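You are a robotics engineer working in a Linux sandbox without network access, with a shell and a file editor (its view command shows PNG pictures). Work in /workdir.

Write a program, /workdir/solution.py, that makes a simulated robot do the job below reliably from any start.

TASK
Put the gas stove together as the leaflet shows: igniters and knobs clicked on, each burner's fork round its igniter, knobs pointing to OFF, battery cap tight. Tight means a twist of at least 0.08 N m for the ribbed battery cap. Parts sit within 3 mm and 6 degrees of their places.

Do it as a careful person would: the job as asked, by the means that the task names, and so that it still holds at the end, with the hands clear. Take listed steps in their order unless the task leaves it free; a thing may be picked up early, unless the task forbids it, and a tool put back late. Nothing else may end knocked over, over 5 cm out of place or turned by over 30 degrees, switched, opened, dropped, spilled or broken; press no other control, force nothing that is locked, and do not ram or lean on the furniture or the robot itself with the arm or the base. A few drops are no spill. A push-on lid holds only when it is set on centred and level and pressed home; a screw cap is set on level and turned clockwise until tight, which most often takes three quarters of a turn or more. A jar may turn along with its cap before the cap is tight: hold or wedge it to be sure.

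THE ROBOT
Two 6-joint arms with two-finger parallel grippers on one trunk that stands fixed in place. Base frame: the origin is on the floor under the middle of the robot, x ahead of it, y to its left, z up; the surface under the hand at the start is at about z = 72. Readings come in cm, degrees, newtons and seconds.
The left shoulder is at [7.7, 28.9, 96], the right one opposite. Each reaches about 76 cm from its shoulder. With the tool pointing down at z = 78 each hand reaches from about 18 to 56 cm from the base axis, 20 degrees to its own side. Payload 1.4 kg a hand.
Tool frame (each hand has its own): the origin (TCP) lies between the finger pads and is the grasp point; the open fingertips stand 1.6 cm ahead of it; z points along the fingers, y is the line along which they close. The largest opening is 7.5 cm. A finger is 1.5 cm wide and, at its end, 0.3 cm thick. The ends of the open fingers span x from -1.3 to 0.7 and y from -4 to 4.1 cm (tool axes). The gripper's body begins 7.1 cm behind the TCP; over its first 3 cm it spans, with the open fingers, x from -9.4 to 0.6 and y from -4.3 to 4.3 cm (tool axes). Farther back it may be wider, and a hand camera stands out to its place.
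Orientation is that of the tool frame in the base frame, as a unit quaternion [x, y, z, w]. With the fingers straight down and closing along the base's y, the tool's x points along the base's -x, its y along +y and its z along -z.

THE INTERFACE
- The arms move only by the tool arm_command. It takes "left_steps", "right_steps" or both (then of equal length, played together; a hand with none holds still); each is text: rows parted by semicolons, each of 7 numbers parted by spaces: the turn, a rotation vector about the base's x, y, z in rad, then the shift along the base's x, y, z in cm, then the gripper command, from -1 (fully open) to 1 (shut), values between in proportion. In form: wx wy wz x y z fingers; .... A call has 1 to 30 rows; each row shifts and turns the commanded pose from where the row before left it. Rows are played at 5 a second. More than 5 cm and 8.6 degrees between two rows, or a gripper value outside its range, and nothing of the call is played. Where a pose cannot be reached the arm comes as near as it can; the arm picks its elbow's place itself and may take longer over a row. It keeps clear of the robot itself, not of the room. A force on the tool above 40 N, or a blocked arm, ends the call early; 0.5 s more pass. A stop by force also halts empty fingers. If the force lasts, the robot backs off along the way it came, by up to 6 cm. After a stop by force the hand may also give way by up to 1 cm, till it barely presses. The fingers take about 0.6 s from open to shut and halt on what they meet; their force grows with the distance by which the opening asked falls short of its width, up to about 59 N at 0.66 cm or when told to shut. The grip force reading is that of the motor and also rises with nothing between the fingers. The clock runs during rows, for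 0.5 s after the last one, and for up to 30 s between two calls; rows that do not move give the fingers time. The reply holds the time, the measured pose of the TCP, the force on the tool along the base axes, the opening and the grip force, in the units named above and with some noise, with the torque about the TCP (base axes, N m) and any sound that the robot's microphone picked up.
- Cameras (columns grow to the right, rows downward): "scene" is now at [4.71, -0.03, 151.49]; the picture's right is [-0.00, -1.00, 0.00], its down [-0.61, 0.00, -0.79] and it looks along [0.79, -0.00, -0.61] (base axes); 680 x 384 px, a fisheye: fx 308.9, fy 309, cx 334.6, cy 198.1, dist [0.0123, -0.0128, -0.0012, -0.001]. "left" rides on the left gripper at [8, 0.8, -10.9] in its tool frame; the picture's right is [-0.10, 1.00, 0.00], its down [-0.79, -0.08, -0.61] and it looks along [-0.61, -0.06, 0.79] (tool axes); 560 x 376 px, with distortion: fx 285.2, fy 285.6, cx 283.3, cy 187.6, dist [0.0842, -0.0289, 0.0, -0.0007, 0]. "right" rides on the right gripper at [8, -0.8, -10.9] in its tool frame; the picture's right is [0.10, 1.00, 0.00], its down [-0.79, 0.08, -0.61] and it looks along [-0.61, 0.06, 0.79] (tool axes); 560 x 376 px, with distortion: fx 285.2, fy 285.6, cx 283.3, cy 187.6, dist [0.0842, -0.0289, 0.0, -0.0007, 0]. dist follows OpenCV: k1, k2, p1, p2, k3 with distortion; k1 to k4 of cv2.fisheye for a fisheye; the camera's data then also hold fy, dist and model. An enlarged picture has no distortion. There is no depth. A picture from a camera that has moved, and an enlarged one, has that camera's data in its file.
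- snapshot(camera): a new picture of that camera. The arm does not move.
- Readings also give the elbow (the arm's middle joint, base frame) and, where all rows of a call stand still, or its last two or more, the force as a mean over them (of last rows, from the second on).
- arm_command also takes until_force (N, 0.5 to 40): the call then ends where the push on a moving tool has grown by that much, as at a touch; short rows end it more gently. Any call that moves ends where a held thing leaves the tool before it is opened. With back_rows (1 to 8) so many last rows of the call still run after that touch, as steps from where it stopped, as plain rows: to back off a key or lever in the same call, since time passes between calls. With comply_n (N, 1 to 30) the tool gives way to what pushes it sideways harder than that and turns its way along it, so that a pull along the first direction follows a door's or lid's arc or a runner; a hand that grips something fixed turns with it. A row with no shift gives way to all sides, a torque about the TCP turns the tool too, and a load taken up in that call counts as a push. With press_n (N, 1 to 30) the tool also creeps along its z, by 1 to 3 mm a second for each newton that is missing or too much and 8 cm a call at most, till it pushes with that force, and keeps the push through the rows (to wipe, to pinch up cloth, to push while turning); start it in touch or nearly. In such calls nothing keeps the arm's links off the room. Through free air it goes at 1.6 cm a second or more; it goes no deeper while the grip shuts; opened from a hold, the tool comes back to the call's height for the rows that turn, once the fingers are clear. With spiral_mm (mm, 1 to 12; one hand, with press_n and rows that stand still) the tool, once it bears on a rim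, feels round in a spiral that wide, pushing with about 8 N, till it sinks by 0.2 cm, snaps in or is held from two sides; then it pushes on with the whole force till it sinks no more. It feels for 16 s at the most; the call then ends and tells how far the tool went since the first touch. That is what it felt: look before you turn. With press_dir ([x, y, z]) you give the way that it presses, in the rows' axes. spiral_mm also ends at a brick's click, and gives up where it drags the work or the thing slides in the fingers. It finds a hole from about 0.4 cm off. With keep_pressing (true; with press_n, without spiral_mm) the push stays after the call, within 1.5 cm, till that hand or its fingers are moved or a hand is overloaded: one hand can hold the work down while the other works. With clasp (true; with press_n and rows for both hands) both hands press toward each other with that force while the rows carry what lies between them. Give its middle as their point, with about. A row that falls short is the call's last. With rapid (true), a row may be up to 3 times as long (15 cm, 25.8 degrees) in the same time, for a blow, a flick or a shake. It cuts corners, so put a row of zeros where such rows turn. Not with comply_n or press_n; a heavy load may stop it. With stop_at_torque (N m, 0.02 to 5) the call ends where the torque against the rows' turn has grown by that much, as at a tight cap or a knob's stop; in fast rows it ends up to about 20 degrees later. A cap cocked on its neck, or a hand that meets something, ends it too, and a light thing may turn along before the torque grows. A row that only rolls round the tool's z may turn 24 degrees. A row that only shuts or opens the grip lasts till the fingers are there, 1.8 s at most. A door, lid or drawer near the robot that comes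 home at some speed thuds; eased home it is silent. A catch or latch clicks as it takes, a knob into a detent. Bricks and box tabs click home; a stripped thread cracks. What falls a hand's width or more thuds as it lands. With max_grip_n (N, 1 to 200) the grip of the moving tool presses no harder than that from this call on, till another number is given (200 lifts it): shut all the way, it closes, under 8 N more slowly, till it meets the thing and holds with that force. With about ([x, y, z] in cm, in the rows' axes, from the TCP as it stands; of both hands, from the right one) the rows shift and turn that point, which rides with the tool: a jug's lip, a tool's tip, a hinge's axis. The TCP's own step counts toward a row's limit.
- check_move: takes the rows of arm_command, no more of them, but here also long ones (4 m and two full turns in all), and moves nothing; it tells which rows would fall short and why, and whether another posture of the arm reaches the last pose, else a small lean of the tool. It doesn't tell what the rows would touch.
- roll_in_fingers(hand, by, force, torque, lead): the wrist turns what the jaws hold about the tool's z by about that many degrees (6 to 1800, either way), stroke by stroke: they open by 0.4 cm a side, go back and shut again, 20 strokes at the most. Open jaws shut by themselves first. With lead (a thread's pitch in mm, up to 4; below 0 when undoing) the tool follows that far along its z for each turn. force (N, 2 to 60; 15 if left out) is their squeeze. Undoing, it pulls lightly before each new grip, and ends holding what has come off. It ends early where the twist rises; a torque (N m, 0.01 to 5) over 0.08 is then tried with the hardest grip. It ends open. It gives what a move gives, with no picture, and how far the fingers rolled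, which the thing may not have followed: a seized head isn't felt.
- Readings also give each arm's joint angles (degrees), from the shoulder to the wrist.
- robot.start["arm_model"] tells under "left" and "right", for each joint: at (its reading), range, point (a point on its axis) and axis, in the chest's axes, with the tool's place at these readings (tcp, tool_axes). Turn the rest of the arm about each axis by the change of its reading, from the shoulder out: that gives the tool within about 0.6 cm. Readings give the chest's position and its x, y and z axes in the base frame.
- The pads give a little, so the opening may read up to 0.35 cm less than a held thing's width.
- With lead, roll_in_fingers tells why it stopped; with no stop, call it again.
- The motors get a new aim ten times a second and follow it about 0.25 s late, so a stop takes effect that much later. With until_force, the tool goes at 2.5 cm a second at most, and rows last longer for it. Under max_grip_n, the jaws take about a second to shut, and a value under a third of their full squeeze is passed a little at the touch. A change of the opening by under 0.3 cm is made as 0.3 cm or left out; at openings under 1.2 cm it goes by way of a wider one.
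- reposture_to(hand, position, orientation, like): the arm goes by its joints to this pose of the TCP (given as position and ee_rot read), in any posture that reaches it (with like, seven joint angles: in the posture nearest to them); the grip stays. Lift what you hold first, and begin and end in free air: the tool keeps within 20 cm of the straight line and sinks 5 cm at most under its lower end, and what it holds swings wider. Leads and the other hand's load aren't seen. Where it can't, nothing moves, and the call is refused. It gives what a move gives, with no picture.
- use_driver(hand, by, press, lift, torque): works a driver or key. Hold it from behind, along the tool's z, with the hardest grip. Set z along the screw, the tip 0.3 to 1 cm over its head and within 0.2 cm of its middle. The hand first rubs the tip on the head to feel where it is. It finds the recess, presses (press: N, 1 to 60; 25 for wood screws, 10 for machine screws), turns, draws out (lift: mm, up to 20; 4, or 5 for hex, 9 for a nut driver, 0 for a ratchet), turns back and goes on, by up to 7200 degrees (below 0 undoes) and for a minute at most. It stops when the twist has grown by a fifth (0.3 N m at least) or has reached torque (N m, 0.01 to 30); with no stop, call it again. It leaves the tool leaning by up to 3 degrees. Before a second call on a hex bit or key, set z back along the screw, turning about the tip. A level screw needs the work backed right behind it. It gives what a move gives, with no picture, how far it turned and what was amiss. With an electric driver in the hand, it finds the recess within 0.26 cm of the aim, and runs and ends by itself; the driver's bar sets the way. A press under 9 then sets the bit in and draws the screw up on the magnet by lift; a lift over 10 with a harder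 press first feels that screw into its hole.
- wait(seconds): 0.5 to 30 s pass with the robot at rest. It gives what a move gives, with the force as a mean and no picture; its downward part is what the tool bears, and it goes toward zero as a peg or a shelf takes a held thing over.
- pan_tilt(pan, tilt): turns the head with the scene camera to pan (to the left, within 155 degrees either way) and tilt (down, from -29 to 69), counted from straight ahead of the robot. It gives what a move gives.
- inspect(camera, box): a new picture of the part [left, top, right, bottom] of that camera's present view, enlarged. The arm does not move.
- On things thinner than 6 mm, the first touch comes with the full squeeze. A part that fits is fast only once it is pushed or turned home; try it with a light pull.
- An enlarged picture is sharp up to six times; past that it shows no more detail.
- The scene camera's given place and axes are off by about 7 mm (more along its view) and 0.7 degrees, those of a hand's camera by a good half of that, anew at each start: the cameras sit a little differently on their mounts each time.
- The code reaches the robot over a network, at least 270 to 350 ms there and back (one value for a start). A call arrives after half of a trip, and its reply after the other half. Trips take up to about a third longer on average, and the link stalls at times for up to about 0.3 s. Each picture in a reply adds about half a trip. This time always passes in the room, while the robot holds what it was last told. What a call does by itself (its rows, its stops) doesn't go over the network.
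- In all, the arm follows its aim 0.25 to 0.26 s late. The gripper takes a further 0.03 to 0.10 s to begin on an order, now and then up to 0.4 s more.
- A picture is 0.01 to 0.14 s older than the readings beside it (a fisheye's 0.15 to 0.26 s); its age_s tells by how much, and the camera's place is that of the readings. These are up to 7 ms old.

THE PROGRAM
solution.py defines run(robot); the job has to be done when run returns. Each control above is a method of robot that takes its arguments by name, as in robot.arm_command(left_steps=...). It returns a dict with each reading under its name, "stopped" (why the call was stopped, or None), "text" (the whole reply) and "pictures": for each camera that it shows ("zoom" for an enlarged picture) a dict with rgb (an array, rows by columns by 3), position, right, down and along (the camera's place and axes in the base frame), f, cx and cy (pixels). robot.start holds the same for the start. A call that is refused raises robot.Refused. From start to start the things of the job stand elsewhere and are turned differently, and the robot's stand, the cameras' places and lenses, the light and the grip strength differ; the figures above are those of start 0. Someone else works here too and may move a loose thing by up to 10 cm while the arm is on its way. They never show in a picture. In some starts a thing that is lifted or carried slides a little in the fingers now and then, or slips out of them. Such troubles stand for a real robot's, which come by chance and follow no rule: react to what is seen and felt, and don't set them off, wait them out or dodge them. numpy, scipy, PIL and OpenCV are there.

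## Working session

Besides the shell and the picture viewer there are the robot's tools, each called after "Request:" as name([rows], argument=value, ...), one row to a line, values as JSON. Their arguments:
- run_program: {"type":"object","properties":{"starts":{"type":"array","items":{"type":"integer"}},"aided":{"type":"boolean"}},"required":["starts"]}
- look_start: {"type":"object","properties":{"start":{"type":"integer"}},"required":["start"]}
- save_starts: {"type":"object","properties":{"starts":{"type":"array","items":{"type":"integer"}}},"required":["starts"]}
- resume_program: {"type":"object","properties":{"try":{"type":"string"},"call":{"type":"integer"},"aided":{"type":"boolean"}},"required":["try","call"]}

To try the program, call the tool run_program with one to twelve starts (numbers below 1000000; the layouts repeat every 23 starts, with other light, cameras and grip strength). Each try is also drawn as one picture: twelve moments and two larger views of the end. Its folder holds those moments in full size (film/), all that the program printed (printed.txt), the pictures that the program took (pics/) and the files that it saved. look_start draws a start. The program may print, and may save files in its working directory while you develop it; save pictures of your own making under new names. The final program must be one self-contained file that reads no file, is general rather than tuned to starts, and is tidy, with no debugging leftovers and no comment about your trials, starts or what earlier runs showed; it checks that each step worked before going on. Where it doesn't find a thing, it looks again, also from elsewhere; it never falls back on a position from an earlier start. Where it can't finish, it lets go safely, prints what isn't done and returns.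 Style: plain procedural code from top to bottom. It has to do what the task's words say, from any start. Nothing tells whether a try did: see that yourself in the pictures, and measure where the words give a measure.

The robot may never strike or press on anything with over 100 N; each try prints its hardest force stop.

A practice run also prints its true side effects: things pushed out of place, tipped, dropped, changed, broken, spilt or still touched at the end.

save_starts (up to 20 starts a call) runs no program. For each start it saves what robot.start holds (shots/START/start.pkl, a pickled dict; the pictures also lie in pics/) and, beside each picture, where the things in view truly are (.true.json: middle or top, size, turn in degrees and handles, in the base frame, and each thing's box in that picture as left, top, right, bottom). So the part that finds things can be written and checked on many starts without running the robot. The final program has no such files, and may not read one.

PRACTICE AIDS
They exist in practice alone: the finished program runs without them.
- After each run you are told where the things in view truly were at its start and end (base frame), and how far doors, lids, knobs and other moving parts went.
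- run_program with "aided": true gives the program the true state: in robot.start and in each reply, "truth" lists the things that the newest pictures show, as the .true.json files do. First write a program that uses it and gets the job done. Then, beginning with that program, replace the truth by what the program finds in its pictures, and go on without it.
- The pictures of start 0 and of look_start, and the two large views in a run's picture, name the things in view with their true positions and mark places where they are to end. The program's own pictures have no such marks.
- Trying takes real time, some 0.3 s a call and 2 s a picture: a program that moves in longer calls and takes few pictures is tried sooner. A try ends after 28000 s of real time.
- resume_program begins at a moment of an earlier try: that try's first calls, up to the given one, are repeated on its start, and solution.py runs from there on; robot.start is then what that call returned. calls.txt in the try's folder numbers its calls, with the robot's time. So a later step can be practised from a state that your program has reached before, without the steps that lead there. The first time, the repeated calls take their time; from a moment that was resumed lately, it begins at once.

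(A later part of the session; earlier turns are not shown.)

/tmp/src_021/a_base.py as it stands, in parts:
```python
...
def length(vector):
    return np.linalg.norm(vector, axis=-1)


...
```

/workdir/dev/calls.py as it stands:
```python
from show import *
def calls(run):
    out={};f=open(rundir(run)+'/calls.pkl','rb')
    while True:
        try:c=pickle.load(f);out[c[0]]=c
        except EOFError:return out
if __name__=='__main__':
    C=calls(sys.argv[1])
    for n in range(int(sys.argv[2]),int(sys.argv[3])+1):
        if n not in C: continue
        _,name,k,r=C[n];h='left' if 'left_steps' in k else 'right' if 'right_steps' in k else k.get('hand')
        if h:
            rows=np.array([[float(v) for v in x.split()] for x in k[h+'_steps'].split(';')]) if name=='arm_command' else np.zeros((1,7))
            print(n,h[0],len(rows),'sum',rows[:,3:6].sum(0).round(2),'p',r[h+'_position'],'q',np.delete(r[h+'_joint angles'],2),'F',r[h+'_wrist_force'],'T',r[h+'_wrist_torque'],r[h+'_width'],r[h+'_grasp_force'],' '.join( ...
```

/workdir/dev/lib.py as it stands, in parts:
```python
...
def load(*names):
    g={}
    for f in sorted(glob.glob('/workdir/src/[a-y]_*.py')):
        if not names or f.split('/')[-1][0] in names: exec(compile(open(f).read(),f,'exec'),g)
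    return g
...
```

View /tmp/m.png

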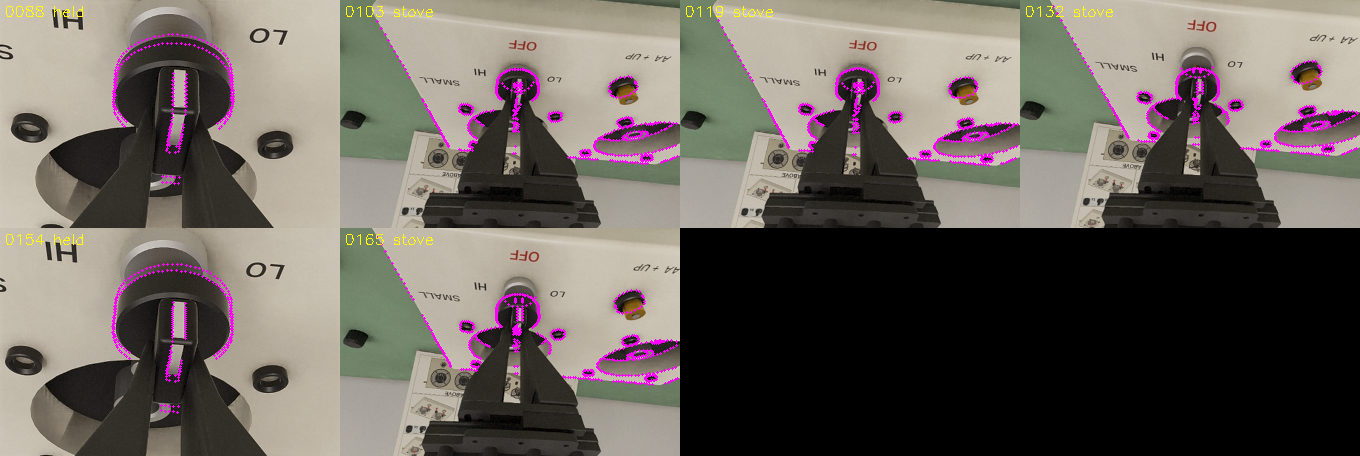

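```bash
cd /workdir/dev && cat > t23.py <<'E'
from calls import *
import re
G_=load();globals().update({k:v for k,v in G_.items() if not k.startswith('__')})
C=calls('22_start0')
for n in list(range(90,101))+list(range(107,112))+list(range(123,130)):
    _,name,k,r=C[n];rows=np.array([[float(v) for v in x.split()] for x in k['right_steps'].split(';')])
    print(n,len(rows),np.degrees(length(rows[:,:3])).round(2),length(rows[:,3:6]).round(2),'clock',round(r['clock']-C[n-1][3]['clock'],2),np.delete(r['right_joint angles'],2))
E
python t23.py
cat > t24.py <<'E'
from calls import *
import re
# all pulses of recent runs: wanted vs got by joint readings
rows=[]
for d in sorted(glob.glob('/workdir/runs/02[0-2]_*')):
    run=d.split('/')[-1][1:];C=calls(run)
    for l in open(d+'/notes.txt'):
        m=re.match(r'3\|(\d+) pulse \[(.*?)\] \[(.*?)\]',l)
        if m:
            n=int(m[1]);want=np.array(eval(m[2]));k=C[n][2];h='left' if 'left_steps' in k else 'right'
            if n-1 not in C or h+'_joint angles' not in C[n-1][3]: continue
            a,b=np.delete(C[n-1][3][h+'_joint angles'],2),np.delete(C[n][3][h+'_joint angles'],2)
            R=np.array([[float(v) for v in x.split()] for x in k[h+'_steps'].split(';')])
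            rows.append((run,n,h,want,b-a,a,np.degrees(length(R[1,:3])),C[n][3][h+'_grasp_force'],len(R)))
print(len(rows))
for r in rows:
    if abs(r[3][3])>.05 and abs(r[3][1])<.01 and abs(r[3][2])<.01: print(r[0],r[1],r[2][0],'want %.2f size %.2f got %.1f'%(r[3][3],r[6],r[4][3]),'pitch %.0f'%(r[5][1]+r[5][2]+r[5][3]),r[5][3:],'grip',r[7],r[8])
E
python t24.py | awk 'NR==1 || NR%2==0' | head -90
```

```text
Traceback (most recent call last):
  File "/workdir/dev/t23.py", line 7, in <module>
    print(n,len(rows),np.degrees(length(rows[:,:3])).round(2),length(rows[:,3:6]).round(2),'clock',round(r['clock']-C[n-1][3]['clock'],2),np.delete(r['right_joint angles'],2))
                                                                                                                    ~~~~~~~~~^^^^^^^^^
KeyError: 'clock'
Traceback (most recent call last):
  File "/workdir/dev/t24.py", line 14, in <module>
    rows.append((run,n,h,want,b-a,a,np.degrees(length(R[1,:3])),C[n][3][h+'_grasp_force'],len(R)))
                                               ^^^^^^
NameError: name 'length' is not defined
```

```bash
cd /workdir/dev && sed -i "s/,'clock',round(r\['clock'\]-C\[n-1\]\[3\]\['clock'\],2)/,r['text'].split()[1]/" t23.py && python t23.py; sed -i 's/np.degrees(length(R\[1,:3\]))/np.degrees(np.linalg.norm(R[min(1,len(R)-1),:3]))/' t24.py;  python t24.py | awk 'NR==1 || NR%2==0' | head -90
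```

```text
90 3 [2.18 0.   0.  ] [1.29 0.   0.  ] 196.5 [28.8 56.5 54.5 46.4 97.3 23.7]
91 3 [1.14 3.64 3.64] [1.19 1.4  1.4 ] 198.0 [28.8 56.4 54.6 46.4 97.2 23.7]
92 3 [0.11 4.27 4.27] [0.06 1.67 1.67] 199.5 [28.8 56.4 54.7 46.4 97.1 23.7]
93 3 [0.11 4.95 4.95] [0.02 1.97 1.97] 200.9 [28.9 56.4 54.6 46.4 97.1 23.7]
94 3 [0.11 4.23 4.23] [0.05 1.8  1.8 ] 202.3 [28.9 56.4 54.6 46.4 97.2 23.7]
95 3 [0.11 4.3  4.3 ] [0.05 1.83 1.83] 203.8 [28.9 56.4 54.7 46.4 97.2 23.7]
96 3 [0.   4.34 4.34] [0.02 1.85 1.85] 205.2 [28.9 56.4 54.7 46.4 97.2 23.7]
97 3 [0.   4.31 4.31] [0.01 1.84 1.84] 206.7 [28.9 56.4 54.7 46.4 97.2 23.7]
98 3 [0.   4.31 4.31] [0.04 1.84 1.84] 208.1 [28.9 56.4 54.7 46.4 97.2 23.7]
99 3 [0.  4.3 4.3] [0.02 1.83 1.83] 209.5 [29.  56.4 54.7 46.4 97.2 23.7]
100 3 [0.11 4.64 4.64] [0.04 1.9  1.9 ] 211.0 [29.  56.4 54.7 46.4 97.3 23.7]
107 3 [0.84 6.03 6.03] [1.32 2.42 2.42] 219.0 [28.8 57.1 53.3 47.4 97.3 23.7]
108 3 [0.34 2.39 2.39] [0.14 2.76 2.76] 220.4 [28.8 57.  53.4 47.4 97.2 23.7]
109 3 [0.11 2.18 2.18] [0.06 3.06 3.06] 221.9 [28.8 57.1 53.4 47.4 97.3 23.7]
110 3 [0.   1.75 1.75] [0.05 3.3  3.3 ] 223.4 [28.8 57.1 53.3 47.5 97.3 23.7]
111 3 [0.   1.39 1.39] [0.01 3.6  3.6 ] 224.8 [28.8 57.1 53.4 47.5 97.3 23.7]
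123 3 [1.98 6.93 6.93] [2.06 4.49 4.49] 240.2 [28.8 58.1 51.4 47.2 97.4 23.7]
124 3 [0.11 7.19 7.19] [0.11 4.61 4.61] 241.6 [28.8 58.1 51.3 47.3 97.6 23.7]
125 3 [0.28 7.34 7.34] [0.04 4.68 4.68] 243.2 [28.9 58.2 51.2 47.3 97.6 23.7]
126 3 [0.11 7.69 7.69] [0.06 4.74 4.74] 244.6 [28.9 58.1 51.4 47.2 97.6 23.7]
127 3 [0.11 7.81 7.81] [0.05 4.77 4.77] 246.3 [28.9 58.1 51.3 47.5 97.8 23.7]
128 3 [0.16 3.46 3.46] [0.08 3.88 3.88] 247.7 [28.9 58.2 51.2 47.4 98.1 23.7]
129 3 [0.28 6.9  6.9 ] [0.09 4.68 4.68] 249.1 [28.9 58.2 51.3 47.4 98.  23.7]
457
20_start0 53 l want -0.58 size 3.43 got -0.5 pitch 162 [54.4 89.4  1. ] grip 22.5 3
20_start1 55 l want -0.38 size 2.98 got -0.3 pitch 170 [60.4 88.7  0. ] grip 24.3 3
20_start3 115 l want -1.50 size 8.25 got -0.1 pitch 157 [ 43.9  73.6 -34.5] grip 55.3 5
20_start3 117 l want -1.50 size 5.90 got -0.1 pitch 157 [ 43.6  73.5 -34.5] grip 54.9 7
20_start3 119 l want -1.50 size 6.30 got -0.1 pitch 157 [ 43.5  73.4 -34.4] grip 55.3 7
20_start3 121 l want -1.50 size 6.70 got -0.2 pitch 157 [ 43.3  73.4 -34.5] grip 54.9 7
20_start8 52 l want -0.31 size 2.70 got -0.2 pitch 157 [49.8 88.9  2.5] grip 21.6 3
20_start8 54 l want 0.39 size 2.58 got 1.4 pitch 156 [48.8 88.8  2.5] grip 21.2 3
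21_start0 52 l want -0.47 size 2.52 got -0.3 pitch 162 [53.4 88.7 -1.6] grip 23.2 3
21_start0 72 r want 0.38 size 3.17 got 0.8 pitch 148 [ 36.5  79.6 -16.1] grip 0.0 3
21_start0 163 l want -0.43 size 3.01 got 0.0 pitch 166 [69.3 99.3 -0.2] grip 15.2 3
21_start0 165 l want -0.14 size 2.30 got -0.8 pitch 166 [ 69.1 100.   -0.1] grip 15.4 3
21_start0 178 l want -0.73 size 4.94 got 0.0 pitch 164 [ 57.4 100.5  -0.6] grip 13.3 3
21_start0 180 l want -0.64 size 4.19 got 0.3 pitch 164 [ 57.3 102.4  -0.5] grip 13.4 3
21_start1 45 l want 0.63 size 2.93 got 0.8 pitch 168 [ 12.2  87.1 -18.6] grip 0.0 3
21_start1 59 l want -0.26 size 2.68 got 0.0 pitch 169 [58.9 90.8 -0.1] grip 24.2 3
21_start1 61 l want 0.21 size 2.30 got 0.3 pitch 168 [58.5 91.  -0.1] grip 24.3 3
21_start1 86 r want -0.27 size 2.76 got -0.4 pitch 160 [45.  90.5  1. ] grip 21.0 3
21_start1 88 r want -0.36 size 3.04 got -0.1 pitch 160 [45.  90.3  1. ] grip 21.5 3
21_start1 126 l want -0.10 size 4.85 got -0.8 pitch 164 [52.4 93.8 15.8] grip 38.4 3
21_start1 128 l want 0.26 size 2.29 got 0.1 pitch 164 [52.  92.8 15.8] grip 38.3 3
21_start1 137 l want 0.21 size 2.25 got 0.3 pitch 164 [51.3 93.7 15.8] grip 38.0 3
21_start3 57 l want -1.48 size 4.84 got -1.3 pitch 124 [-11.3  89.8  88.9] grip 0.0 3
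21_start3 73 l want -0.71 size 5.86 got -0.2 pitch 137 [ 6.7 46.5 47.9] grip 44.2 3
21_start3 103 l want -1.01 size 4.81 got -0.7 pitch 155 [ 41.9  73.7 -34.5] grip 54.9 3
21_start3 134 r want -1.85 size 7.57 got -1.3 pitch 155 [ 46.8  77.8 -20.4] grip 55.5 3
21_start8 99 l want -0.29 size 3.80 got -0.8 pitch 153 [39.1 89.7  1.1] grip 22.6 3
21_start8 101 l want -0.27 size 3.54 got -0.3 pitch 153 [39.  90.1  1.2] grip 22.4 3
21_start8 128 l want -0.29 size 2.14 got -0.1 pitch 153 [40.7 89.2  0.8] grip 21.8 3
22_start0 51 l want -0.34 size 2.74 got 0.0 pitch 161 [53.4 90.5  1.5] grip 22.3 3
22_start0 53 l want 0.18 size 1.81 got 0.2 pitch 161 [52.9 90.7  1.4] grip 22.6 3
22_start0 92 r want -0.66 size 4.27 got 0.0 pitch 157 [46.4 97.2 23.7] grip 42.2 3
22_start0 94 r want -0.67 size 4.23 got 0.0 pitch 157 [46.4 97.1 23.7] grip 42.2 3
22_start0 96 r want -0.72 size 4.34 got 0.0 pitch 158 [46.4 97.2 23.7] grip 41.7 3
22_start0 98 r want -0.70 size 4.31 got 0.0 pitch 158 [46.4 97.2 23.7] grip 41.9 3
22_start0 100 r want -0.70 size 4.64 got 0.0 pitch 158 [46.4 97.2 23.7] grip 42.5 3
22_start0 157 r want 0.17 size 4.76 got 0.8 pitch 156 [46.8 97.6 23.9] grip 42.5 3
22_start0 159 r want 0.56 size 4.95 got 1.0 pitch 156 [46.4 97.8 23.9] grip 42.0 3
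22_start0 161 r want 0.35 size 2.24 got 0.7 pitch 156 [46.5 98.6 23.9] grip 42.1 3
22_start0 169 r want -0.29 size 3.22 got -0.4 pitch 157 [46.5 98.  23.9] grip 42.3 3
22_start0 180 r want -0.33 size 2.42 got -0.7 pitch 157 [46.2 97.5 23.9] grip 41.7 3
22_start0 289 l want -0.37 size 2.73 got -0.7 pitch 156 [36.3 89.7  0. ] grip 13.5 3
22_start0 291 l want -0.13 size 2.21 got -0.1 pitch 156 [36.1 89.7  0. ] grip 13.9 3
22_start0 309 l want -0.65 size 2.98 got -0.9 pitch 166 [ 52.4 109.2  50.3] grip 0.1 3
22_start0 319 l want -0.47 size 2.69 got -0.5 pitch 166 [ 52.3 109.2  50.3] grip 0.1 3
22_start0 329 l want -0.46 size 2.36 got -0.3 pitch 166 [ 52.7 109.4  50.3] grip 0.0 3
22_start0 347 l want -0.63 size 3.07 got -0.6 pitch 166 [ 52.2 109.2  50.3] grip 0.2 3
22_start0 365 l want -0.71 size 2.93 got -0.9 pitch 166 [ 52.6 109.3  50.2] grip 0.1 3
22_start0 384 l want -0.60 size 2.31 got -0.6 pitch 166 [ 52.4 109.5  50.3] grip 0.0 3
22_start0 394 l want -0.35 size 2.55 got -0.3 pitch 165 [ 51.1 109.3  50.3] grip 0.1 3
22_start0 427 l want -0.50 size 1.99 got -0.4 pitch 166 [ 52.5 109.4  50.3] grip 0.0 3
22_start0 447 l want -0.51 size 2.15 got -0.5 pitch 166 [ 52.2 109.1  50.1] grip 0.0 3
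22_start1 68 l want 0.11 size 2.24 got 0.0 pitch 158 [54.3 91.   1.8] grip 25.6 3
22_start1 132 r want -0.19 size 2.59 got -0.1 pitch 142 [20.8 91.2  0.2] grip 11.1 3
22_start1 134 r want -0.12 size 2.38 got 0.0 pitch 142 [20.4 90.5  0.1] grip 11.0 3
22_start1 142 r want -0.65 size 3.90 got 0.0 pitch 143 [21.4 90.6  0.1] grip 10.7 3
22_start1 144 r want -0.65 size 4.17 got -0.1 pitch 142 [21.3 90.6  0.1] grip 11.4 3
22_start1 146 r want -0.57 size 4.50 got -0.1 pitch 143 [21.2 90.6  0.1] grip 10.5 3
22_start1 148 r want -0.57 size 3.97 got 0.0 pitch 142 [21.1 90.6  0.1] grip 11.2 3
22_start1 150 r want -0.56 size 4.33 got 0.0 pitch 142 [21.1 90.6  0.1] grip 10.9 3
22_start1 192 r want -0.72 size 4.40 got -0.3 pitch 151 [ 37.5  66.6 -37.2] grip 0.0 3
22_start1 221 r want -0.50 size 2.58 got -0.8 pitch 152 [ 37.4  65.9 -37.5] grip 0.1 3
22_start1 261 r want -0.41 size 2.29 got -0.5 pitch 151 [ 36.2  65.9 -37.2] grip 0.0 3
22_start1 312 r want -0.46 size 4.18 got -0.6 pitch 151 [ 36.4  66.7 -37.1] grip 0.0 3
22_start3 55 l want -0.29 size 1.99 got -0.7 pitch 161 [49.8 89.7  6.9] grip 42.2 3
22_start3 58 l want 0.11 size 1.71 got 0.1 pitch 160 [48.5 89.7  6.9] grip 42.0 3
22_start3 83 l want -0.36 size 2.14 got -0.3 pitch 150 [35.2 90.7  4.5] grip 21.2 3
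22_start3 85 l want -0.10 size 2.17 got -0.3 pitch 149 [34.9 90.6  4.5] grip 21.6 3
22_start3 103 l want -0.90 size 6.47 got -0.6 pitch 203 [ 74.1  40.6 -36.7] grip 0.0 3
22_start3 123 l want 2.00 size 8.34 got 0.0 pitch 116 [-51.8  76.6  79.8] grip 55.0 3
22_start3 125 l want 2.00 size 4.47 got 0.0 pitch 116 [-51.7  77.3  79.8] grip 55.3 5
22_start3 130 l want 2.00 size 4.37 got 0.0 pitch 117 [-49.9  80.   79.8] grip 55.5 5
22_start3 140 l want 1.06 size 5.92 got 0.0 pitch 118 [-49.9  78.8  80. ] grip 55.0 3
22_start3 142 l want 1.07 size 6.05 got 0.0 pitch 119 [-49.9  78.8  80. ] grip 54.7 3
22_start3 144 l want 1.38 size 6.96 got 0.0 pitch 119 [-49.9  78.8  80. ] grip 55.6 3
22_start3 146 l want 0.93 size 5.70 got 0.0 pitch 118 [-49.9  78.8  80. ] grip 55.3 3
22_start3 158 l want 0.59 size 4.03 got 0.0 pitch 119 [-49.1  77.5  80. ] grip 54.5 3
22_start3 160 l want 0.65 size 4.17 got -0.1 pitch 119 [-49.   77.5  80. ] grip 55.1 3
22_start3 162 l want 0.68 size 4.25 got 0.0 pitch 119 [-49.   77.5  80. ] grip 54.5 3
22_start3 313 l want 0.29 size 4.81 got 1.1 pitch 134 [ 3.7 87.7 -2.2] grip 27.0 3
22_start3 318 l want -0.49 size 3.55 got -0.7 pitch 135 [ 4.4 88.6 -2.2] grip 26.6 3
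22_start3 343 l want -0.24 size 3.16 got -0.8 pitch 150 [39.9 92.5  8.1] grip 20.7 3
22_start3 345 l want -0.59 size 3.42 got -0.6 pitch 151 [40.2 92.6  8.1] grip 21.0 3
22_start7 79 r want -0.37 size 1.21 got 0.0 pitch 142 [26.  90.3 -3.2] grip 26.5 3
22_start7 81 r want -0.34 size 2.04 got 0.0 pitch 142 [25.9 90.3 -3.3] grip 26.2 3
22_start7 83 r want 0.13 size 2.42 got 0.0 pitch 142 [25.4 90.3 -3.3] grip 25.9 3
22_start7 274 r want -0.64 size 5.15 got -1.0 pitch 145 [-22.5  88.4  -4.3] grip 0.0 3
22_start7 285 r want -1.42 size 5.99 got -0.7 pitch 146 [33.9 90.5 -1.6] grip 25.6 3
22_start7 309 r want -1.13 size 5.72 got -0.8 pitch 148 [38.7 91.6 -0.4] grip 20.6 3
```

```bash
cd /workdir && awk -F'[| ]' '$2>=178 && $2<=305 && $1<3' runs/022_start0/notes.txt | cut -c1-200; echo; grep -h -A14 'plan knob False' runs/02[01]_start*/notes.txt runs/022_start[137]/notes.txt | grep -v '^[34]|' | cut -c1-170 | head -80
```

```text
2|181 settled 6 off 0.03 dz 0.19 turn [-0.,-0.07,-0.02]
1|181    aimed off [0.31,0.03,1.21] turn [0.04,-0.38,0.02] F [2.,2.,-0.] w 0.99
1|184 stove 0.94 [-0.17,-0.21,-0.08,0.14,-0.1,-0.16] [0.35,0.59,0.5,0.2,0.14,0.15]
1|184    entered off [0.24,0.06,0.91] turn [0.23,-0.04,0.01] F [-0.,1.,8.] w 0.99
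1|186    lowered off [0.33,0.08,0.89] turn [0.25,-0.26,-0.02] F [5.,2.,11.] w 0.99
1|188    pushed 16 off [0.3,0.1,1.1] turn [0.2,-0.36,-0.02] F [-2.,-2.,1.] w 0.99
1|190    pushed 20 off [0.3,0.08,1.1] turn [0.26,-0.51,0.] F [-1.,0.,1.] w 0.99
1|192    pushed 24 off [0.29,0.07,1.1] turn [0.15,-0.46,-0.02] F [-2.,-1.,2.] w 0.99
1|194    pushed 28 off [0.28,0.02,1.1] turn [0.16,-0.46,-0.02] F [-4.,-2.,1.] w 0.99
1|196 STOP stopped in row 8 (right hand): the arm was blocked; the commanded pose is now the measured one
1|196    pushed 32 off [0.21,0.2,0.97] turn [0.18,-0.35,0.1] F [-3.,-3.,4.] w 0.99
1|198 STOP stopped in row 7 (right hand): the arm was blocked; the commanded pose is now the measured one
1|198    pushed 36 off [0.11,0.16,0.65] turn [0.26,0.64,0.13] F [-6.,-5.,-0.] w 0.99
0|199 SETBACK the knob does not click
1|206 held 0.95 [0.04,0.02,-0.02,-0.11,0.01,0.04]
1|206 held 0.95 [0.03,0.03,-0.02,-0.13,0.01,0.06]
1|207 stove 0.96 [-0.07,-0.48,0.03,0.14,0.03,0.17] [0.35,0.6,0.5,0.21,0.15,0.16]
2|209 settled 1 off 0.06 dz 0.14 turn [-0.06,-0.26,-0.02]
1|209    aimed off [0.18,0.04,1.26] turn [0.18,-0.29,0.02] F [2.,2.,1.] w 0.99
1|212 stove 0.96 [-0.17,-0.22,0.02,0.09,-0.01,-0.1] [0.35,0.6,0.51,0.21,0.14,0.16]
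1|212    entered off [-0.16,0.04,0.19] turn [0.11,0.76,0.03] F [-4.,-3.,4.] w 0.99
1|214    pushed 16 off [-0.08,-0.01,0.34] turn [0.09,0.63,-0.09] F [1.,1.,2.] w 0.99
1|216 HEARD heard: snap
1|216    pushed 20 off [-0.05,-0.02,0.2] turn [0.08,0.38,0.04] F [1.,1.,1.] w 0.99
1|221 stove 0.95 [-0.07,-0.45,-0.1,0.18,-0.14,0.25] [0.37,0.64,0.51,0.21,0.15,0.18]
1|222 seated knob 0.83 [-0.29,-0.06,0.03,-0.01,-0.01,0.]
0|222 ==  17 battery cap 0 t 870
1|222 plan battery cap True 70.06 right 56.00
1|224 thing battery cap 0.53 [0.01,0.37,0.29,0.39,0.09,0.15] 0.17
1|226 thing battery cap 0.68 [-0.13,-0.34,4.89,0.06,0.07,-0.02] 0.15
1|229 STOP stopped in row 5 (right hand): the force on the tool passed its limit at 40 N (the readings are from after the stop); the commanded pose is now the measured one
0|229 SETBACK stopped in row 5 (right hand): the force on the tool passed its limit at 40 N (the readings are from after the stop); the commanded pose is now the measured one
1|234 plan battery cap True 68.18 right 56.00
1|236 thing battery cap 0.56 [0.,0.17,6.52,0.26,-0.09,0.32] 0.46
1|238 thing battery cap 0.67 [-0.06,-0.69,2.93,0.56,-0.15,-0.26] 0.20
2|239 settled 1 off 0.15 dz 0.08 turn [0.04,1.26,2.95]
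1|239 down [-0.04,-1.19,-2.95,-0.16,0.11,-0.1] [8.1,-0.6,-2.1]
1|241 gripped 2.92 [-2.63,-0.81,-1.64,-1.18,0.04,0.22] gap -0.86
0|247 ==  fetched t 945
1|247 plan battery cap False 25.15 left 25.00
1|253 thing battery cap 0.49 [-0.08,0.01,-2.43,-0.52,-0.66,0.03] 6.23
1|255 thing battery cap 0.73 [0.21,0.1,-0.13,-0.07,-0.05,0.02] 6.25
2|255 settled 0 off 0.10 dz -0.05 turn [0.33,0.13,-0.12]
1|255 down [-0.35,-0.18,0.12,0.1,0.04,0.04] [0.8,0.6,2.]
1|257 gripped 2.92 [-0.11,0.05,0.12,-0.1,-0.05,-0.19] gap -0.21
1|260 held 0.64 [-0.01,0.72,-0.01,0.04,-0.01,-0.01]
1|260 held 0.75 [-0.68,1.84,0.18,0.05,-0.02,-0.04]
1|261 stove 0.95 [0.1,-0.04,-0.08,-0.06,-0.18,0.05] [0.45,0.59,0.59,0.21,0.13,0.22]
2|264 settled 2 off 0.06 dz -0.19 turn [0.53,-0.47,0.26]
1|264    aimed off [0.29,-0.02,2.79] turn [-0.69,-0.7,-0.26] F [0.,-0.,-1.] w 2.92
1|267 stove 0.92 [0.08,0.12,-0.01,0.03,-0.06,-0.01] [0.49,0.61,0.65,0.25,0.15,0.23]
1|267    entered off [-0.29,-0.11,0.87] turn [-0.6,1.44,-0.34] F [-2.,1.,2.] w 2.92
1|269 stove 0.92 [0.07,0.14,-0.01,0.02,-0.06,-0.01] [0.49,0.62,0.65,0.25,0.15,0.23]
2|280 settled 9 off 0.21 dz -0.79 turn [-0.03,-0.49,0.13]
1|280    aimed off [0.61,-0.01,2.11] turn [-0.26,-0.87,-0.14] F [4.,-1.,2.] w 2.92
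1|283 stove 0.91 [0.19,0.25,-0.07,-0.03,-0.04,-0.11] [0.44,0.59,0.7,0.23,0.16,0.21]
1|283    entered off [0.9,-0.,1.9] turn [-0.22,-0.94,-0.16] F [-7.,4.,8.] w 2.92
2|291 settled 5 off 0.06 dz 0.00 turn [-0.12,-0.27,-0.02]
1|291    aimed off [0.18,0.06,1.34] turn [-0.01,-0.37,0.02] F [1.,0.,-1.] w 2.92
1|294 stove 0.91 [0.15,0.18,-0.01,-0.02,-0.05,-0.07] [0.49,0.6,0.67,0.26,0.14,0.23]
1|294    entered off [-0.03,0.08,0.74] turn [0.05,0.43,-0.09] F [-4.,1.,7.] w 2.92
2|298 settled 1 off 0.05 dz 0.19 turn [-0.09,-0.14,0.14]
1|298    aimed off [0.29,0.03,1.15] turn [0.01,-0.28,-0.14] F [1.,0.,-0.] w 2.92
1|301 stove 0.92 [0.21,0.13,-0.09,-0.02,-0.09,-0.08] [0.52,0.63,0.68,0.26,0.15,0.24]
1|301    entered off [0.2,-0.01,0.52] turn [-0.13,0.27,-0.11] F [-5.,2.,4.] w 2.92
0|302 ==  before screw t 1147
1|303 stroke 0 5 limit 0.10 lag [0.08,0.39,0.1,-0.21,-0.09,0.04] [0.,-0.04,0.08] [-8.3,2.9,1.6] 2.92

1|64 plan knob False 70.28 right 30.00
1|67 thing knob 0.78 [-0.12,-0.09,-3.48,0.47,-0.05,0.07] 0.08
1|69 thing knob 0.74 [-0.12,-0.09,-0.14,0.09,0.05,0.11] 0.19
--
1|112 plan knob False 20.17 left 15.00
1|114 thing knob 0.84 [-0.26,-0.03,2.38,0.17,-0.16,-0.] 6.19
1|116 thing knob 0.71 [-0.04,-0.02,0.31,-0.01,-0.21,-0.05] 6.14
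2|118 settled 2 off 0.18 dz -0.07 turn [0.93,-0.74,1.12]
1|118 down [-0.94,0.66,-1.12,-0.14,-0.01,0.07] [-2.9,0.6,-0.4]
1|120 gripped 1.00 [-0.76,-0.87,-0.77,-0.18,-0.12,0.21] nib 1.21
1|123 held 0.87 [-0.1,0.53,0.93,-0.07,0.,-0.05]
1|124 stove 0.96 [0.07,-0.08,0.32,0.13,0.22,-0.09] [0.36,0.62,0.44,0.2,0.14,0.17]
--
1|166 plan knob False 32.75 right 20.00
1|168 thing knob 0.82 [-0.01,0.04,-3.35,0.17,-0.,-0.01] 6.19
1|170 thing knob 0.77 [-0.11,-0.11,-0.42,0.03,0.23,-0.04] 6.15
2|171 settled 1 off 0.16 dz 0.09 turn [-0.36,-0.06,-0.45]
1|171 down [0.32,0.16,0.45,-0.08,-0.17,-0.09] [0.3,-0.3,0.8]
1|173 gripped 1.00 [0.36,-0.16,0.45,-0.1,0.15,-0.01] nib 1.01
1|176 held 0.94 [0.3,0.56,-0.26,-0.06,-0.,-0.07]
1|177 stove 0.95 [-0.08,-0.07,-0.14,0.07,-0.09,-0.02] [0.37,0.59,0.45,0.2,0.14,0.16]
```

```bash
cd /workdir && grep -l spiral dev/*.py runs/*/solution.py; grep -h -i "spiral" runs/*/calls.txt | cut -c1-250 | head; grep -h -i "press_n" runs/*/calls.txt | cut -c1-200 | head; grep -l truth runs/*/solution.py; cat shots/3/pics/000_left.true.json 2>/dev/null | head -c 900; ls shots/3 shots/3/pics
```

```text
runs/006_start0/solution.py
runs/007_start0/solution.py
runs/008_start0/solution.py
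runs/011_start0/solution.py
runs/011_start1/solution.py
runs/011_start10/solution.py
runs/011_start2/solution.py
runs/011_start3/solution.py
runs/011_start4/solution.py
runs/011_start5/solution.py
runs/011_start6/solution.py
runs/011_start7/solution.py
runs/011_start8/solution.py
{"time_s": 0.0, "things": [{"name": "cream gas stove", "centre": [57.3, 2.6, 75.9], "size": [43.3, 26.0, 7.9], "yaw": -92.0, "tilt": 0, "foot_top_z": [72.0, 79.9], "box": [28, 163, 358, 315]}, {"name": "brass mixer tube", "centre": [39.4, 14.0, 74.6], "size": [1.8, 1.8, 4.0], "yaw": -98.0, "tilt": 0, "foot_top_z": [72.6, 76.6], "box": [264, 132, 280, 155]}, {"name": "drip ring", "centre": [41.2, 48.8, 72.9], "size": [13.6, 13.6, 1.8], "yaw": -94.0, "tilt": 0, "foot_top_z": [72.0, 73.8], "box": [478, 62, 573, 165]}, {"name": "large flame ring", "centre": [48.9, 31.5, 72.6], "size": [5.7, 5.7, 1.3], "yaw": -107.0, "tilt": 0, "foot_top_z": [72.0, 73.3], "box": [378, 161, 412, 190]}, {"name": "large burner cap", "centre": [39.5, 36.2, 72.7], "size": [5.9, 5.9, 1.5], "yaw": -93.0, "tilt": 0, "foot_top_z": [72.0, 73.5], "box": [414, 92, 466, 138]}, {"name": "black pan support", "centre": [61.6shots/3:
pics
start.pkl

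shots/3/pics:
000_left.json
000_left.png
000_left.true.json
000_right.json
000_right.png
000_right.true.json
000_scene.json
000_scene.png
000_scene.true.json
```

```bash
cd /workdir/dev && awk -F'[| ]' '$2>=222 && $2<=247' ../runs/022_start0/notes.txt | cut -c1-200; python calls.py 22_start0 223 246 | cut -c1-260; python show.py 22_start0 4 340 224 226 229:r 236 238 253 255 260
```

```text
1|222 seated knob 0.83 [-0.29,-0.06,0.03,-0.01,-0.01,0.]
0|222 ==  17 battery cap 0 t 870
1|222 plan battery cap True 70.06 right 56.00
4|223 glide right 69.73 [0.13,1.45,0.8,-1.1,0.17,0.12] [-0.22,-0.19,0.77,-0.22,0.16,0.09]
1|224 thing battery cap 0.53 [0.01,0.37,0.29,0.39,0.09,0.15] 0.17
4|225 glide right 70.43 [0.41,1.45,-0.8,0.02,-0.8,-0.53] [-0.1,-0.3,0.45,-0.69,-0.06,0.08]
1|226 thing battery cap 0.68 [-0.13,-0.34,4.89,0.06,0.07,-0.02] 0.15
3|227 pulse [0.,0.15,0.,0.,-0.,0.] [-0.07,0.84,0.87,-0.27,0.06,0.04]
3|228 pulse [0.,-0.93,0.,-0.58,-0.74,0.] [-0.08,-1.47,0.03,-0.42,-1.11,0.08]
1|229 STOP stopped in row 5 (right hand): the force on the tool passed its limit at 40 N (the readings are from after the stop); the commanded pose is now the measured one
0|229 SETBACK stopped in row 5 (right hand): the force on the tool passed its limit at 40 N (the readings are from after the stop); the commanded pose is now the measured one
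1|234 plan battery cap True 68.18 right 56.00
4|235 glide right 70.14 [0.5,-1.45,-0.8,1.1,0.8,0.] [0.1,0.56,-0.15,0.47,-0.1,-0.02]
1|236 thing battery cap 0.56 [0.,0.17,6.52,0.26,-0.09,0.32] 0.46
4|237 glide right 70.47 [-0.5,1.45,-0.8,-1.1,-0.8,-0.78] [-0.2,-0.28,0.76,-0.38,-0.01,-0.21]
1|238 thing battery cap 0.67 [-0.06,-0.69,2.93,0.56,-0.15,-0.26] 0.20
3|239 pulse [0.,0.53,0.,-2.,-0.,0.] [0.09,0.43,0.53,-2.77,0.03,0.02]
2|239 settled 1 off 0.15 dz 0.08 turn [0.04,1.26,2.95]
1|239 down [-0.04,-1.19,-2.95,-0.16,0.11,-0.1] [8.1,-0.6,-2.1]
1|241 gripped 2.92 [-2.63,-0.81,-1.64,-1.18,0.04,0.22] gap -0.86
4|242 glide right 69.83 [-0.04,-1.45,0.8,1.1,-0.06,-0.04] [0.04,0.48,0.83,-0.14,-0.05,-0.06]
4|243 glide right 58.35 [0.29,1.45,0.8,-1.1,0.38,0.26] [0.16,0.57,-0.35,0.48,0.08,0.16]
4|247 glide right 58.06 [-0.11,-1.45,-0.8,1.1,-0.15,-0.1] [-0.16,-0.02,0.17,0.11,-0.16,-0.14]
0|247 ==  fetched t 945
1|247 plan battery cap False 25.15 left 25.00
223 r 17 sum [ 21.44 -27.95 -10.59] p [75.69, -32.43, 79.03] q [-0.2 74.9 46.7 -0.4 99.6  8.1] F [-0.1, -1.4, 1.8] T [0.01, 0.08, -0.01] 5.1 0.1 stops so far: 4
225 r 5 sum [ 0.7   0.69 -2.41] p [76.4, -32.11, 76.35] q [-0.1 81.  40.8 -1.2 99.1  7.9] F [-12.9, -0.4, 2.9] T [0.01, -0.09, -0.11] 5.1 0.0 stops so far: 4
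227 r 5 sum [ 0.27 -0.78  1.4 ] p [75.81, -32.2, 74.8] q [-0.1 82.  41.4 -1.3 99.3  8. ] F [-2.9, -0.2, -0.9] T [-0.03, -0.03, -0.02] 5.1 0.0 stops so far: 4
228 r 5 sum [-0.6  -0.1  -1.54] p [76.47, -31.97, 76.65] q [-0.2 80.3 41.9 -2.1 98.1  8. ] F [-10.1, 0.6, 2.2] T [0.06, -0.07, 0.05] 5.1 0.1 stops so far: 4
229 r 5 sum [0.66 0.23 1.85] p [75.97, -32.03, 74.77] q [-0.2 82.2 41.1 -1.4 98.1  7.9] F [4.7, 0.8, -0.3] T [0.02, 0.03, -0.01] 5.1 0.0 stops so far: 5, the hardest at 40 N stopped in row 5 (right hand): the force on the tool passed its limit at 40 N (the rea
231 r 3 sum [0. 0. 0.] p [75.95, -32.03, 74.75] q [-0.2 82.2 41.2 -1.4 98.1  7.9] F [4.1, -0.1, -0.1] T [0.03, 0.01, -0.02] 6.29 0.1 stops so far: 5, the hardest at 40 N
232 r 1 sum [0. 0. 0.] p [75.93, -32.03, 74.75] q [-0.2 82.1 41.4 -1.5 98.1  7.9] F [-0.7, 0.1, -0.3] T [0.01, -0.03, -0.03] 6.29 0.1 stops so far: 5, the hardest at 40 N
233 r 3 sum [0. 0. 4.] p [75.96, -31.99, 77.16] q [-0.2 78.9 42.3  0.8 98.1  7.9] F [10.0, 0.2, -2.4] T [0.0, -0.06, 0.0] 6.29 0.0 stops so far: 5, the hardest at 40 N
234 r 1 sum [0. 0. 0.] p [75.89, -32.0, 77.15] q [-0.2 78.7 42.5  0.9 98.1  7.9] F [2.3, -0.2, -0.3] T [-0.02, 0.03, 0.0] 6.29 0.0 stops so far: 5, the hardest at 40 N
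235 r 3 sum [0.78 0.41 4.27] p [76.12, -31.82, 78.73] q [ 0.2 77.5 41.5  2.8 99.4  7.9] F [6.4, 0.2, -2.9] T [0.04, 0.04, 0.06] 5.07 0.1 stops so far: 5, the hardest at 40 N
237 r 5 sum [-0.07 -1.12 -5.96] p [76.43, -32.51, 76.15] q [-1.6 81.  41.2 -1.8 92.9  3.2] F [-8.8, 0.3, 2.7] T [0.04, 0.03, -0.1] 5.07 0.0 stops so far: 5, the hardest at 40 N
239 r 3 sum [-0.2   0.21  0.72] p [76.86, -32.4, 76.18] q [-1.4 81.5 41.6 -4.5 93.   3.3] F [8.1, -0.6, -2.1] T [-0.02, -0.03, 0.03] 5.07 0.1 stops so far: 5, the hardest at 40 N
240 r 1 sum [0. 0. 0.] p [76.24, -32.42, 75.45] q [-1.5 81.3 42.4 -3.1 93.   3.3] F [-1.0, 0.2, -0.1] T [-0.02, -0.05, 0.0] 2.92 15.1 stops so far: 5, the hardest at 40 N
241 r 2 sum [0. 0. 0.] p [76.23, -32.42, 75.45] q [-1.5 81.3 42.3 -3.1 93.   3.3] F [-1.1, -0.1, 0.5] T [-0.03, -0.11, -0.03] 2.92 16.0 stops so far: 5, the hardest at 40 N
242 r 4 sum [-0.37  0.01  3.15] p [75.79, -32.38, 77.31] q [-1.4 77.6 44.7 -0.5 93.   3.3] F [4.5, -0.3, -2.4] T [-0.04, -0.07, 0.02] 2.92 15.7 stops so far: 5, the hardest at 40 N
243 r 24 sum [-27.41  41.72   2.17] p [48.99, 9.45, 82.54] q [ 43.3  44.8  98.3 -21.7  93.9   4.7] F [0.5, 1.1, 1.9] T [-0.06, 0.03, -0.01] 2.92 15.3 stops so far: 5, the hardest at 40 N
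244 r 4 sum [-0.67 -0.69 -2.28] p [48.86, 9.34, 81.8] q [ 43.3  45.5  98.3 -21.7  93.8   4.7] F [-2.0, -2.6, 4.2] T [-0.01, -0.01, 0.06] 2.92 15.9 stops so far: 5, the hardest at 40 N
245 r 1 sum [0.84 0.8  2.56] p [48.91, 9.31, 81.96] q [ 43.2  45.4  98.3 -21.7  93.8   4.7] F [-0.2, -1.0, 0.8] T [-0.08, 0.09, 0.05] 2.92 15.3 stops so far: 5, the hardest at 40 N
246 r 2 sum [0. 0. 0.] p [48.88, 9.35, 81.96] q [ 43.3  45.4  98.3 -21.7  93.9   4.7] F [0.0, -0.9, 1.1] T [-0.04, 0.03, -0.02] 4.15 0.3 stops so far: 5, the hardest at 40 N
```

View /tmp/m.png

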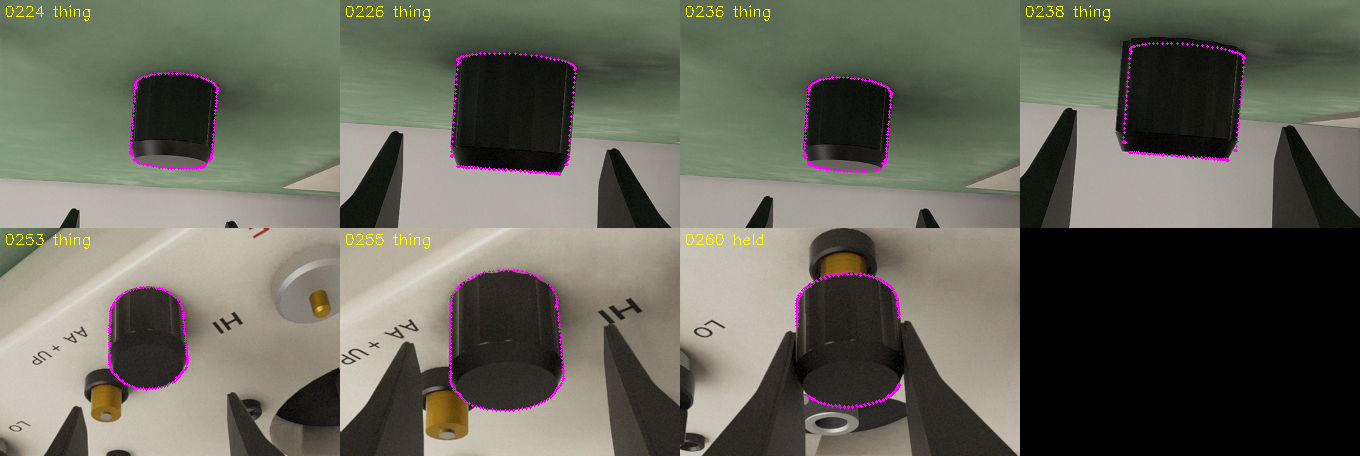

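```bash
cd /workdir/dev && grep -h -E "head|flame|burner cap" ../runs/022_start[37]/notes.txt | grep -v sighting | cut -c1-150; python - <<'E'
import json
d=json.load(open('/workdir/shots/3/pics/000_scene.true.json'))
for s in range(20):
  for c in ('scene','left','right'):
    d=json.load(open(f'/workdir/shots/{s}/pics/000_{c}.true.json'))
    for t in d['things']:
        globals().setdefault('S',{}).setdefault(t['name'],set()).add(tuple(t['size']))
for k,v in S.items(): print(k,v)
E
```

```text
0|171 ==  6 large burner head -1 t 724
1|171 plan large burner head False 28.50 left 25.00
1|173 thing large burner head 0.22 [-0.04,0.05,112.71,0.39,2.38,-0.01] -0.02
0|173 SETBACK the large burner head is not where it was
1|184 lost ['large burner head']
1|186 lost ['large burner head']
1|189 lost ['large burner head']
1|192 lost ['large burner head']
1|195 lost ['large burner head']
1|197 lost ['large burner head']
1|199 lost ['large burner head']
1|202 lost ['large burner head']
1|205 lost ['large burner head']
1|208 lost ['large burner head']
1|211 lost ['large burner head']
1|215 lost ['large burner head']
1|218 lost ['large burner head']
0|218 SETBACK no large burner head is to be seen
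1|224 lost ['large burner head']
1|226 lost ['large burner head']
1|229 plan large burner head True 117.11 left 50.00
1|231 thing large burner head 0.35 [0.,-0.04,-168.72,-0.25,-0.05,0.04] 0.05
0|231 SETBACK the large burner head is not where it was
1|243 lost ['large burner head']
1|245 lost ['large burner head']
1|248 lost ['large burner head']
1|251 lost ['large burner head']
1|254 lost ['large burner head']
1|256 lost ['large burner head']
1|258 lost ['large burner head']
1|261 lost ['large burner head']
1|264 lost ['large burner head']
1|267 lost ['large burner head']
1|270 lost ['large burner head']
1|274 lost ['large burner head']
1|277 lost ['large burner head']
0|277 SETBACK no large burner head is to be seen
0|277 ==  8 large flame ring -1 t 1256
1|277 plan large flame ring False 28.16 left 25.00
1|279 thing large flame ring 0.95 [0.07,-0.01,1.43,0.43,-2.6,0.01] 0.03
1|282 thing large flame ring 0.95 [-0.18,0.16,0.04,-0.11,-0.15,-0.19] -0.16
0|293 SETBACK the fingers do not get round the large flame ring
1|298 plan large flame ring False 68.93 left 40.00
1|300 thing large flame ring 0.92 [-0.38,-0.18,-4.66,-0.11,0.13,0.28] 0.11
1|302 thing large flame ring 0.90 [0.04,0.07,-0.27,-0.03,0.14,0.01] 0.13
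1|327 seated large flame ring 0.39 [1.64,-0.04,0.01,0.18,-0.01,0.93]
0|327 ==  10 large burner cap -1 t 1449
1|327 plan large burner cap False 27.84 left 25.00
1|329 thing large burner cap 0.85 [-0.17,0.56,0.73,-0.1,0.02,0.08] 0.08
1|331 thing large burner cap 0.66 [0.14,0.08,-1.34,-0.08,0.,0.01] 0.09
1|354 seated large burner cap 0.87 [-0.98,0.2,-0.03,0.01,-0.19,-1.11]
0|182 ==  7 small burner head 1 t 750
1|182 plan small burner head False 48.01 right 35.00
1|186 thing small burner head 0.81 [-0.05,0.07,-1.28,0.83,-0.57,-0.07] -0.07
1|189 thing small burner head 0.20 [0.04,-0.06,15.31,0.11,-0.02,0.11] 0.04
0|198 SETBACK the small burner head is not in the fingers
1|203 plan small burner head False 51.62 right 35.00
1|205 thing small burner head 0.82 [0.12,0.02,-4.43,-0.03,-1.15,0.06] -0.01
1|208 thing small burner head 0.43 [0.36,0.17,-0.37,-0.16,-0.28,-0.05] -0.06
0|212 SETBACK the small burner head is not in the fingers
1|217 plan small burner head False 79.85 right 40.00
1|219 thing small burner head 0.80 [-0.12,-0.12,-12.64,0.3,-0.53,0.02] 0.01
1|221 thing small burner head 0.85 [-0.01,0.46,0.38,-0.05,-0.31,-0.11] -0.10
0|228 SETBACK the small burner head is not in the fingers
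1|233 plan small flame ring True 8.76 right 0.00
1|235 thing small flame ring 0.79 [0.05,0.41,6.87,-0.32,-1.14,-0.08] -0.08
1|238 thing small flame ring 0.76 [0.27,0.1,-0.13,0.01,0.16,-0.07] -0.14
1|247 plan small burner head True 102.88 right 50.00
1|249 thing small burner head 0.81 [-0.01,-0.,-6.51,1.,-0.94,0.01] -0.09
1|252 thing small burner head 0.71 [0.13,0.2,-0.1,0.,-0.05,-0.03] -0.12
0|263 SETBACK the fingers do not get round the small burner head
0|268 ==  9 small flame ring 1 t 1098
1|268 plan small flame ring False 36.97 right 35.00
1|270 thing small flame ring 0.95 [0.03,0.1,4.3,-0.1,0.03,-0.26] -0.26
1|272 thing small flame ring 0.80 [0.05,0.28,-1.53,0.08,-0.04,-0.09] -0.35
1|295 seated small flame ring 0.28 [-1.8,-1.59,0.,-0.03,-0.09,-0.69]
0|295 ==  11 small burner cap 1 t 1189
1|295 plan small burner cap False 46.82 right 35.00
1|297 thing small burner cap 0.76 [-0.37,0.62,-0.03,-0.33,-0.01,-0.23] -0.24
1|299 thing small burner cap 0.61 [0.14,-0.33,0.02,-0.01,0.06,-0.04] -0.28
1|320 seated small burner cap 0.86 [-0.3,2.54,0.04,-0.07,-0.15,-1.08]
cream gas stove {(43.3, 26.0, 7.9)}
brass mixer tube {(1.8, 1.8, 4.0)}
drip ring {(13.6, 13.6, 1.8)}
large burner head {(5.8, 7.2, 2.8)}
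large flame ring {(5.7, 5.7, 1.3)}
large burner cap {(5.9, 5.9, 1.5)}
black pan support {(16.6, 16.6, 4.9)}
chrome knob bezel {(4.6, 4.6, 0.8)}
small burner head {(4.6, 6.0, 2.8)}
small flame ring {(4.5, 4.5, 1.3)}
small burner cap {(4.7, 4.7, 1.5)}
green igniter battery {(1.4, 1.4, 5.0)}
white igniter {(1.0, 1.0, 4.8)}
```

```bash
cd /workdir/dev && python show.py 22_start7 4 340 186 189 198:r 205 208 212:r 219 221 228:r 249 252 263:r; awk -F'[| ]' '$2>=182 && $2<=228 && $1<3' ../runs/022_start7/notes.txt | cut -c1-170
```

```text
1|182 seated drip ring 0.91 [-0.1,0.02,-0.,-0.01,-0.06,-0.05]
0|182 ==  7 small burner head 1 t 750
1|182 plan small burner head False 48.01 right 35.00
1|186 thing small burner head 0.81 [-0.05,0.07,-1.28,0.83,-0.57,-0.07] -0.07
1|189 thing small burner head 0.20 [0.04,-0.06,15.31,0.11,-0.02,0.11] 0.04
2|195 settled 6 off 0.19 dz 0.30 turn [-2.09,-0.49,-0.92]
1|196 down [2.01,0.42,0.77,0.04,-0.21,0.08] [-5.6,0.,4.4]
1|198 gripped 4.95 [1.79,0.38,-0.3,0.16,0.37,-0.1] gap 0.29
0|198 SETBACK the small burner head is not in the fingers
1|203 plan small burner head False 51.62 right 35.00
1|205 thing small burner head 0.82 [0.12,0.02,-4.43,-0.03,-1.15,0.06] -0.01
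1|208 thing small burner head 0.43 [0.36,0.17,-0.37,-0.16,-0.28,-0.05] -0.06
2|209 settled 1 off 0.14 dz 0.20 turn [-0.06,-0.32,-0.02]
1|210 down [0.1,0.27,0.01,-0.09,0.07,0.03] [-2.4,-1.2,5.1]
1|212 gripped 5.12 [-0.13,-0.24,0.02,-0.07,-0.02,0.05] gap -0.06
0|212 SETBACK the small burner head is not in the fingers
1|217 plan small burner head False 79.85 right 40.00
1|219 thing small burner head 0.80 [-0.12,-0.12,-12.64,0.3,-0.53,0.02] 0.01
1|221 thing small burner head 0.85 [-0.01,0.46,0.38,-0.05,-0.31,-0.11] -0.10
2|225 settled 4 off 0.11 dz -0.41 turn [1.25,1.23,1.2]
1|226 down [-1.15,-1.24,-1.29,0.03,-0.06,-0.07] [-0.9,0.2,5.9]
1|228 gripped 5.10 [-1.09,1.62,-0.54,0.08,-0.07,-0.06] gap 0.03
0|228 SETBACK the small burner head is not in the fingers
```

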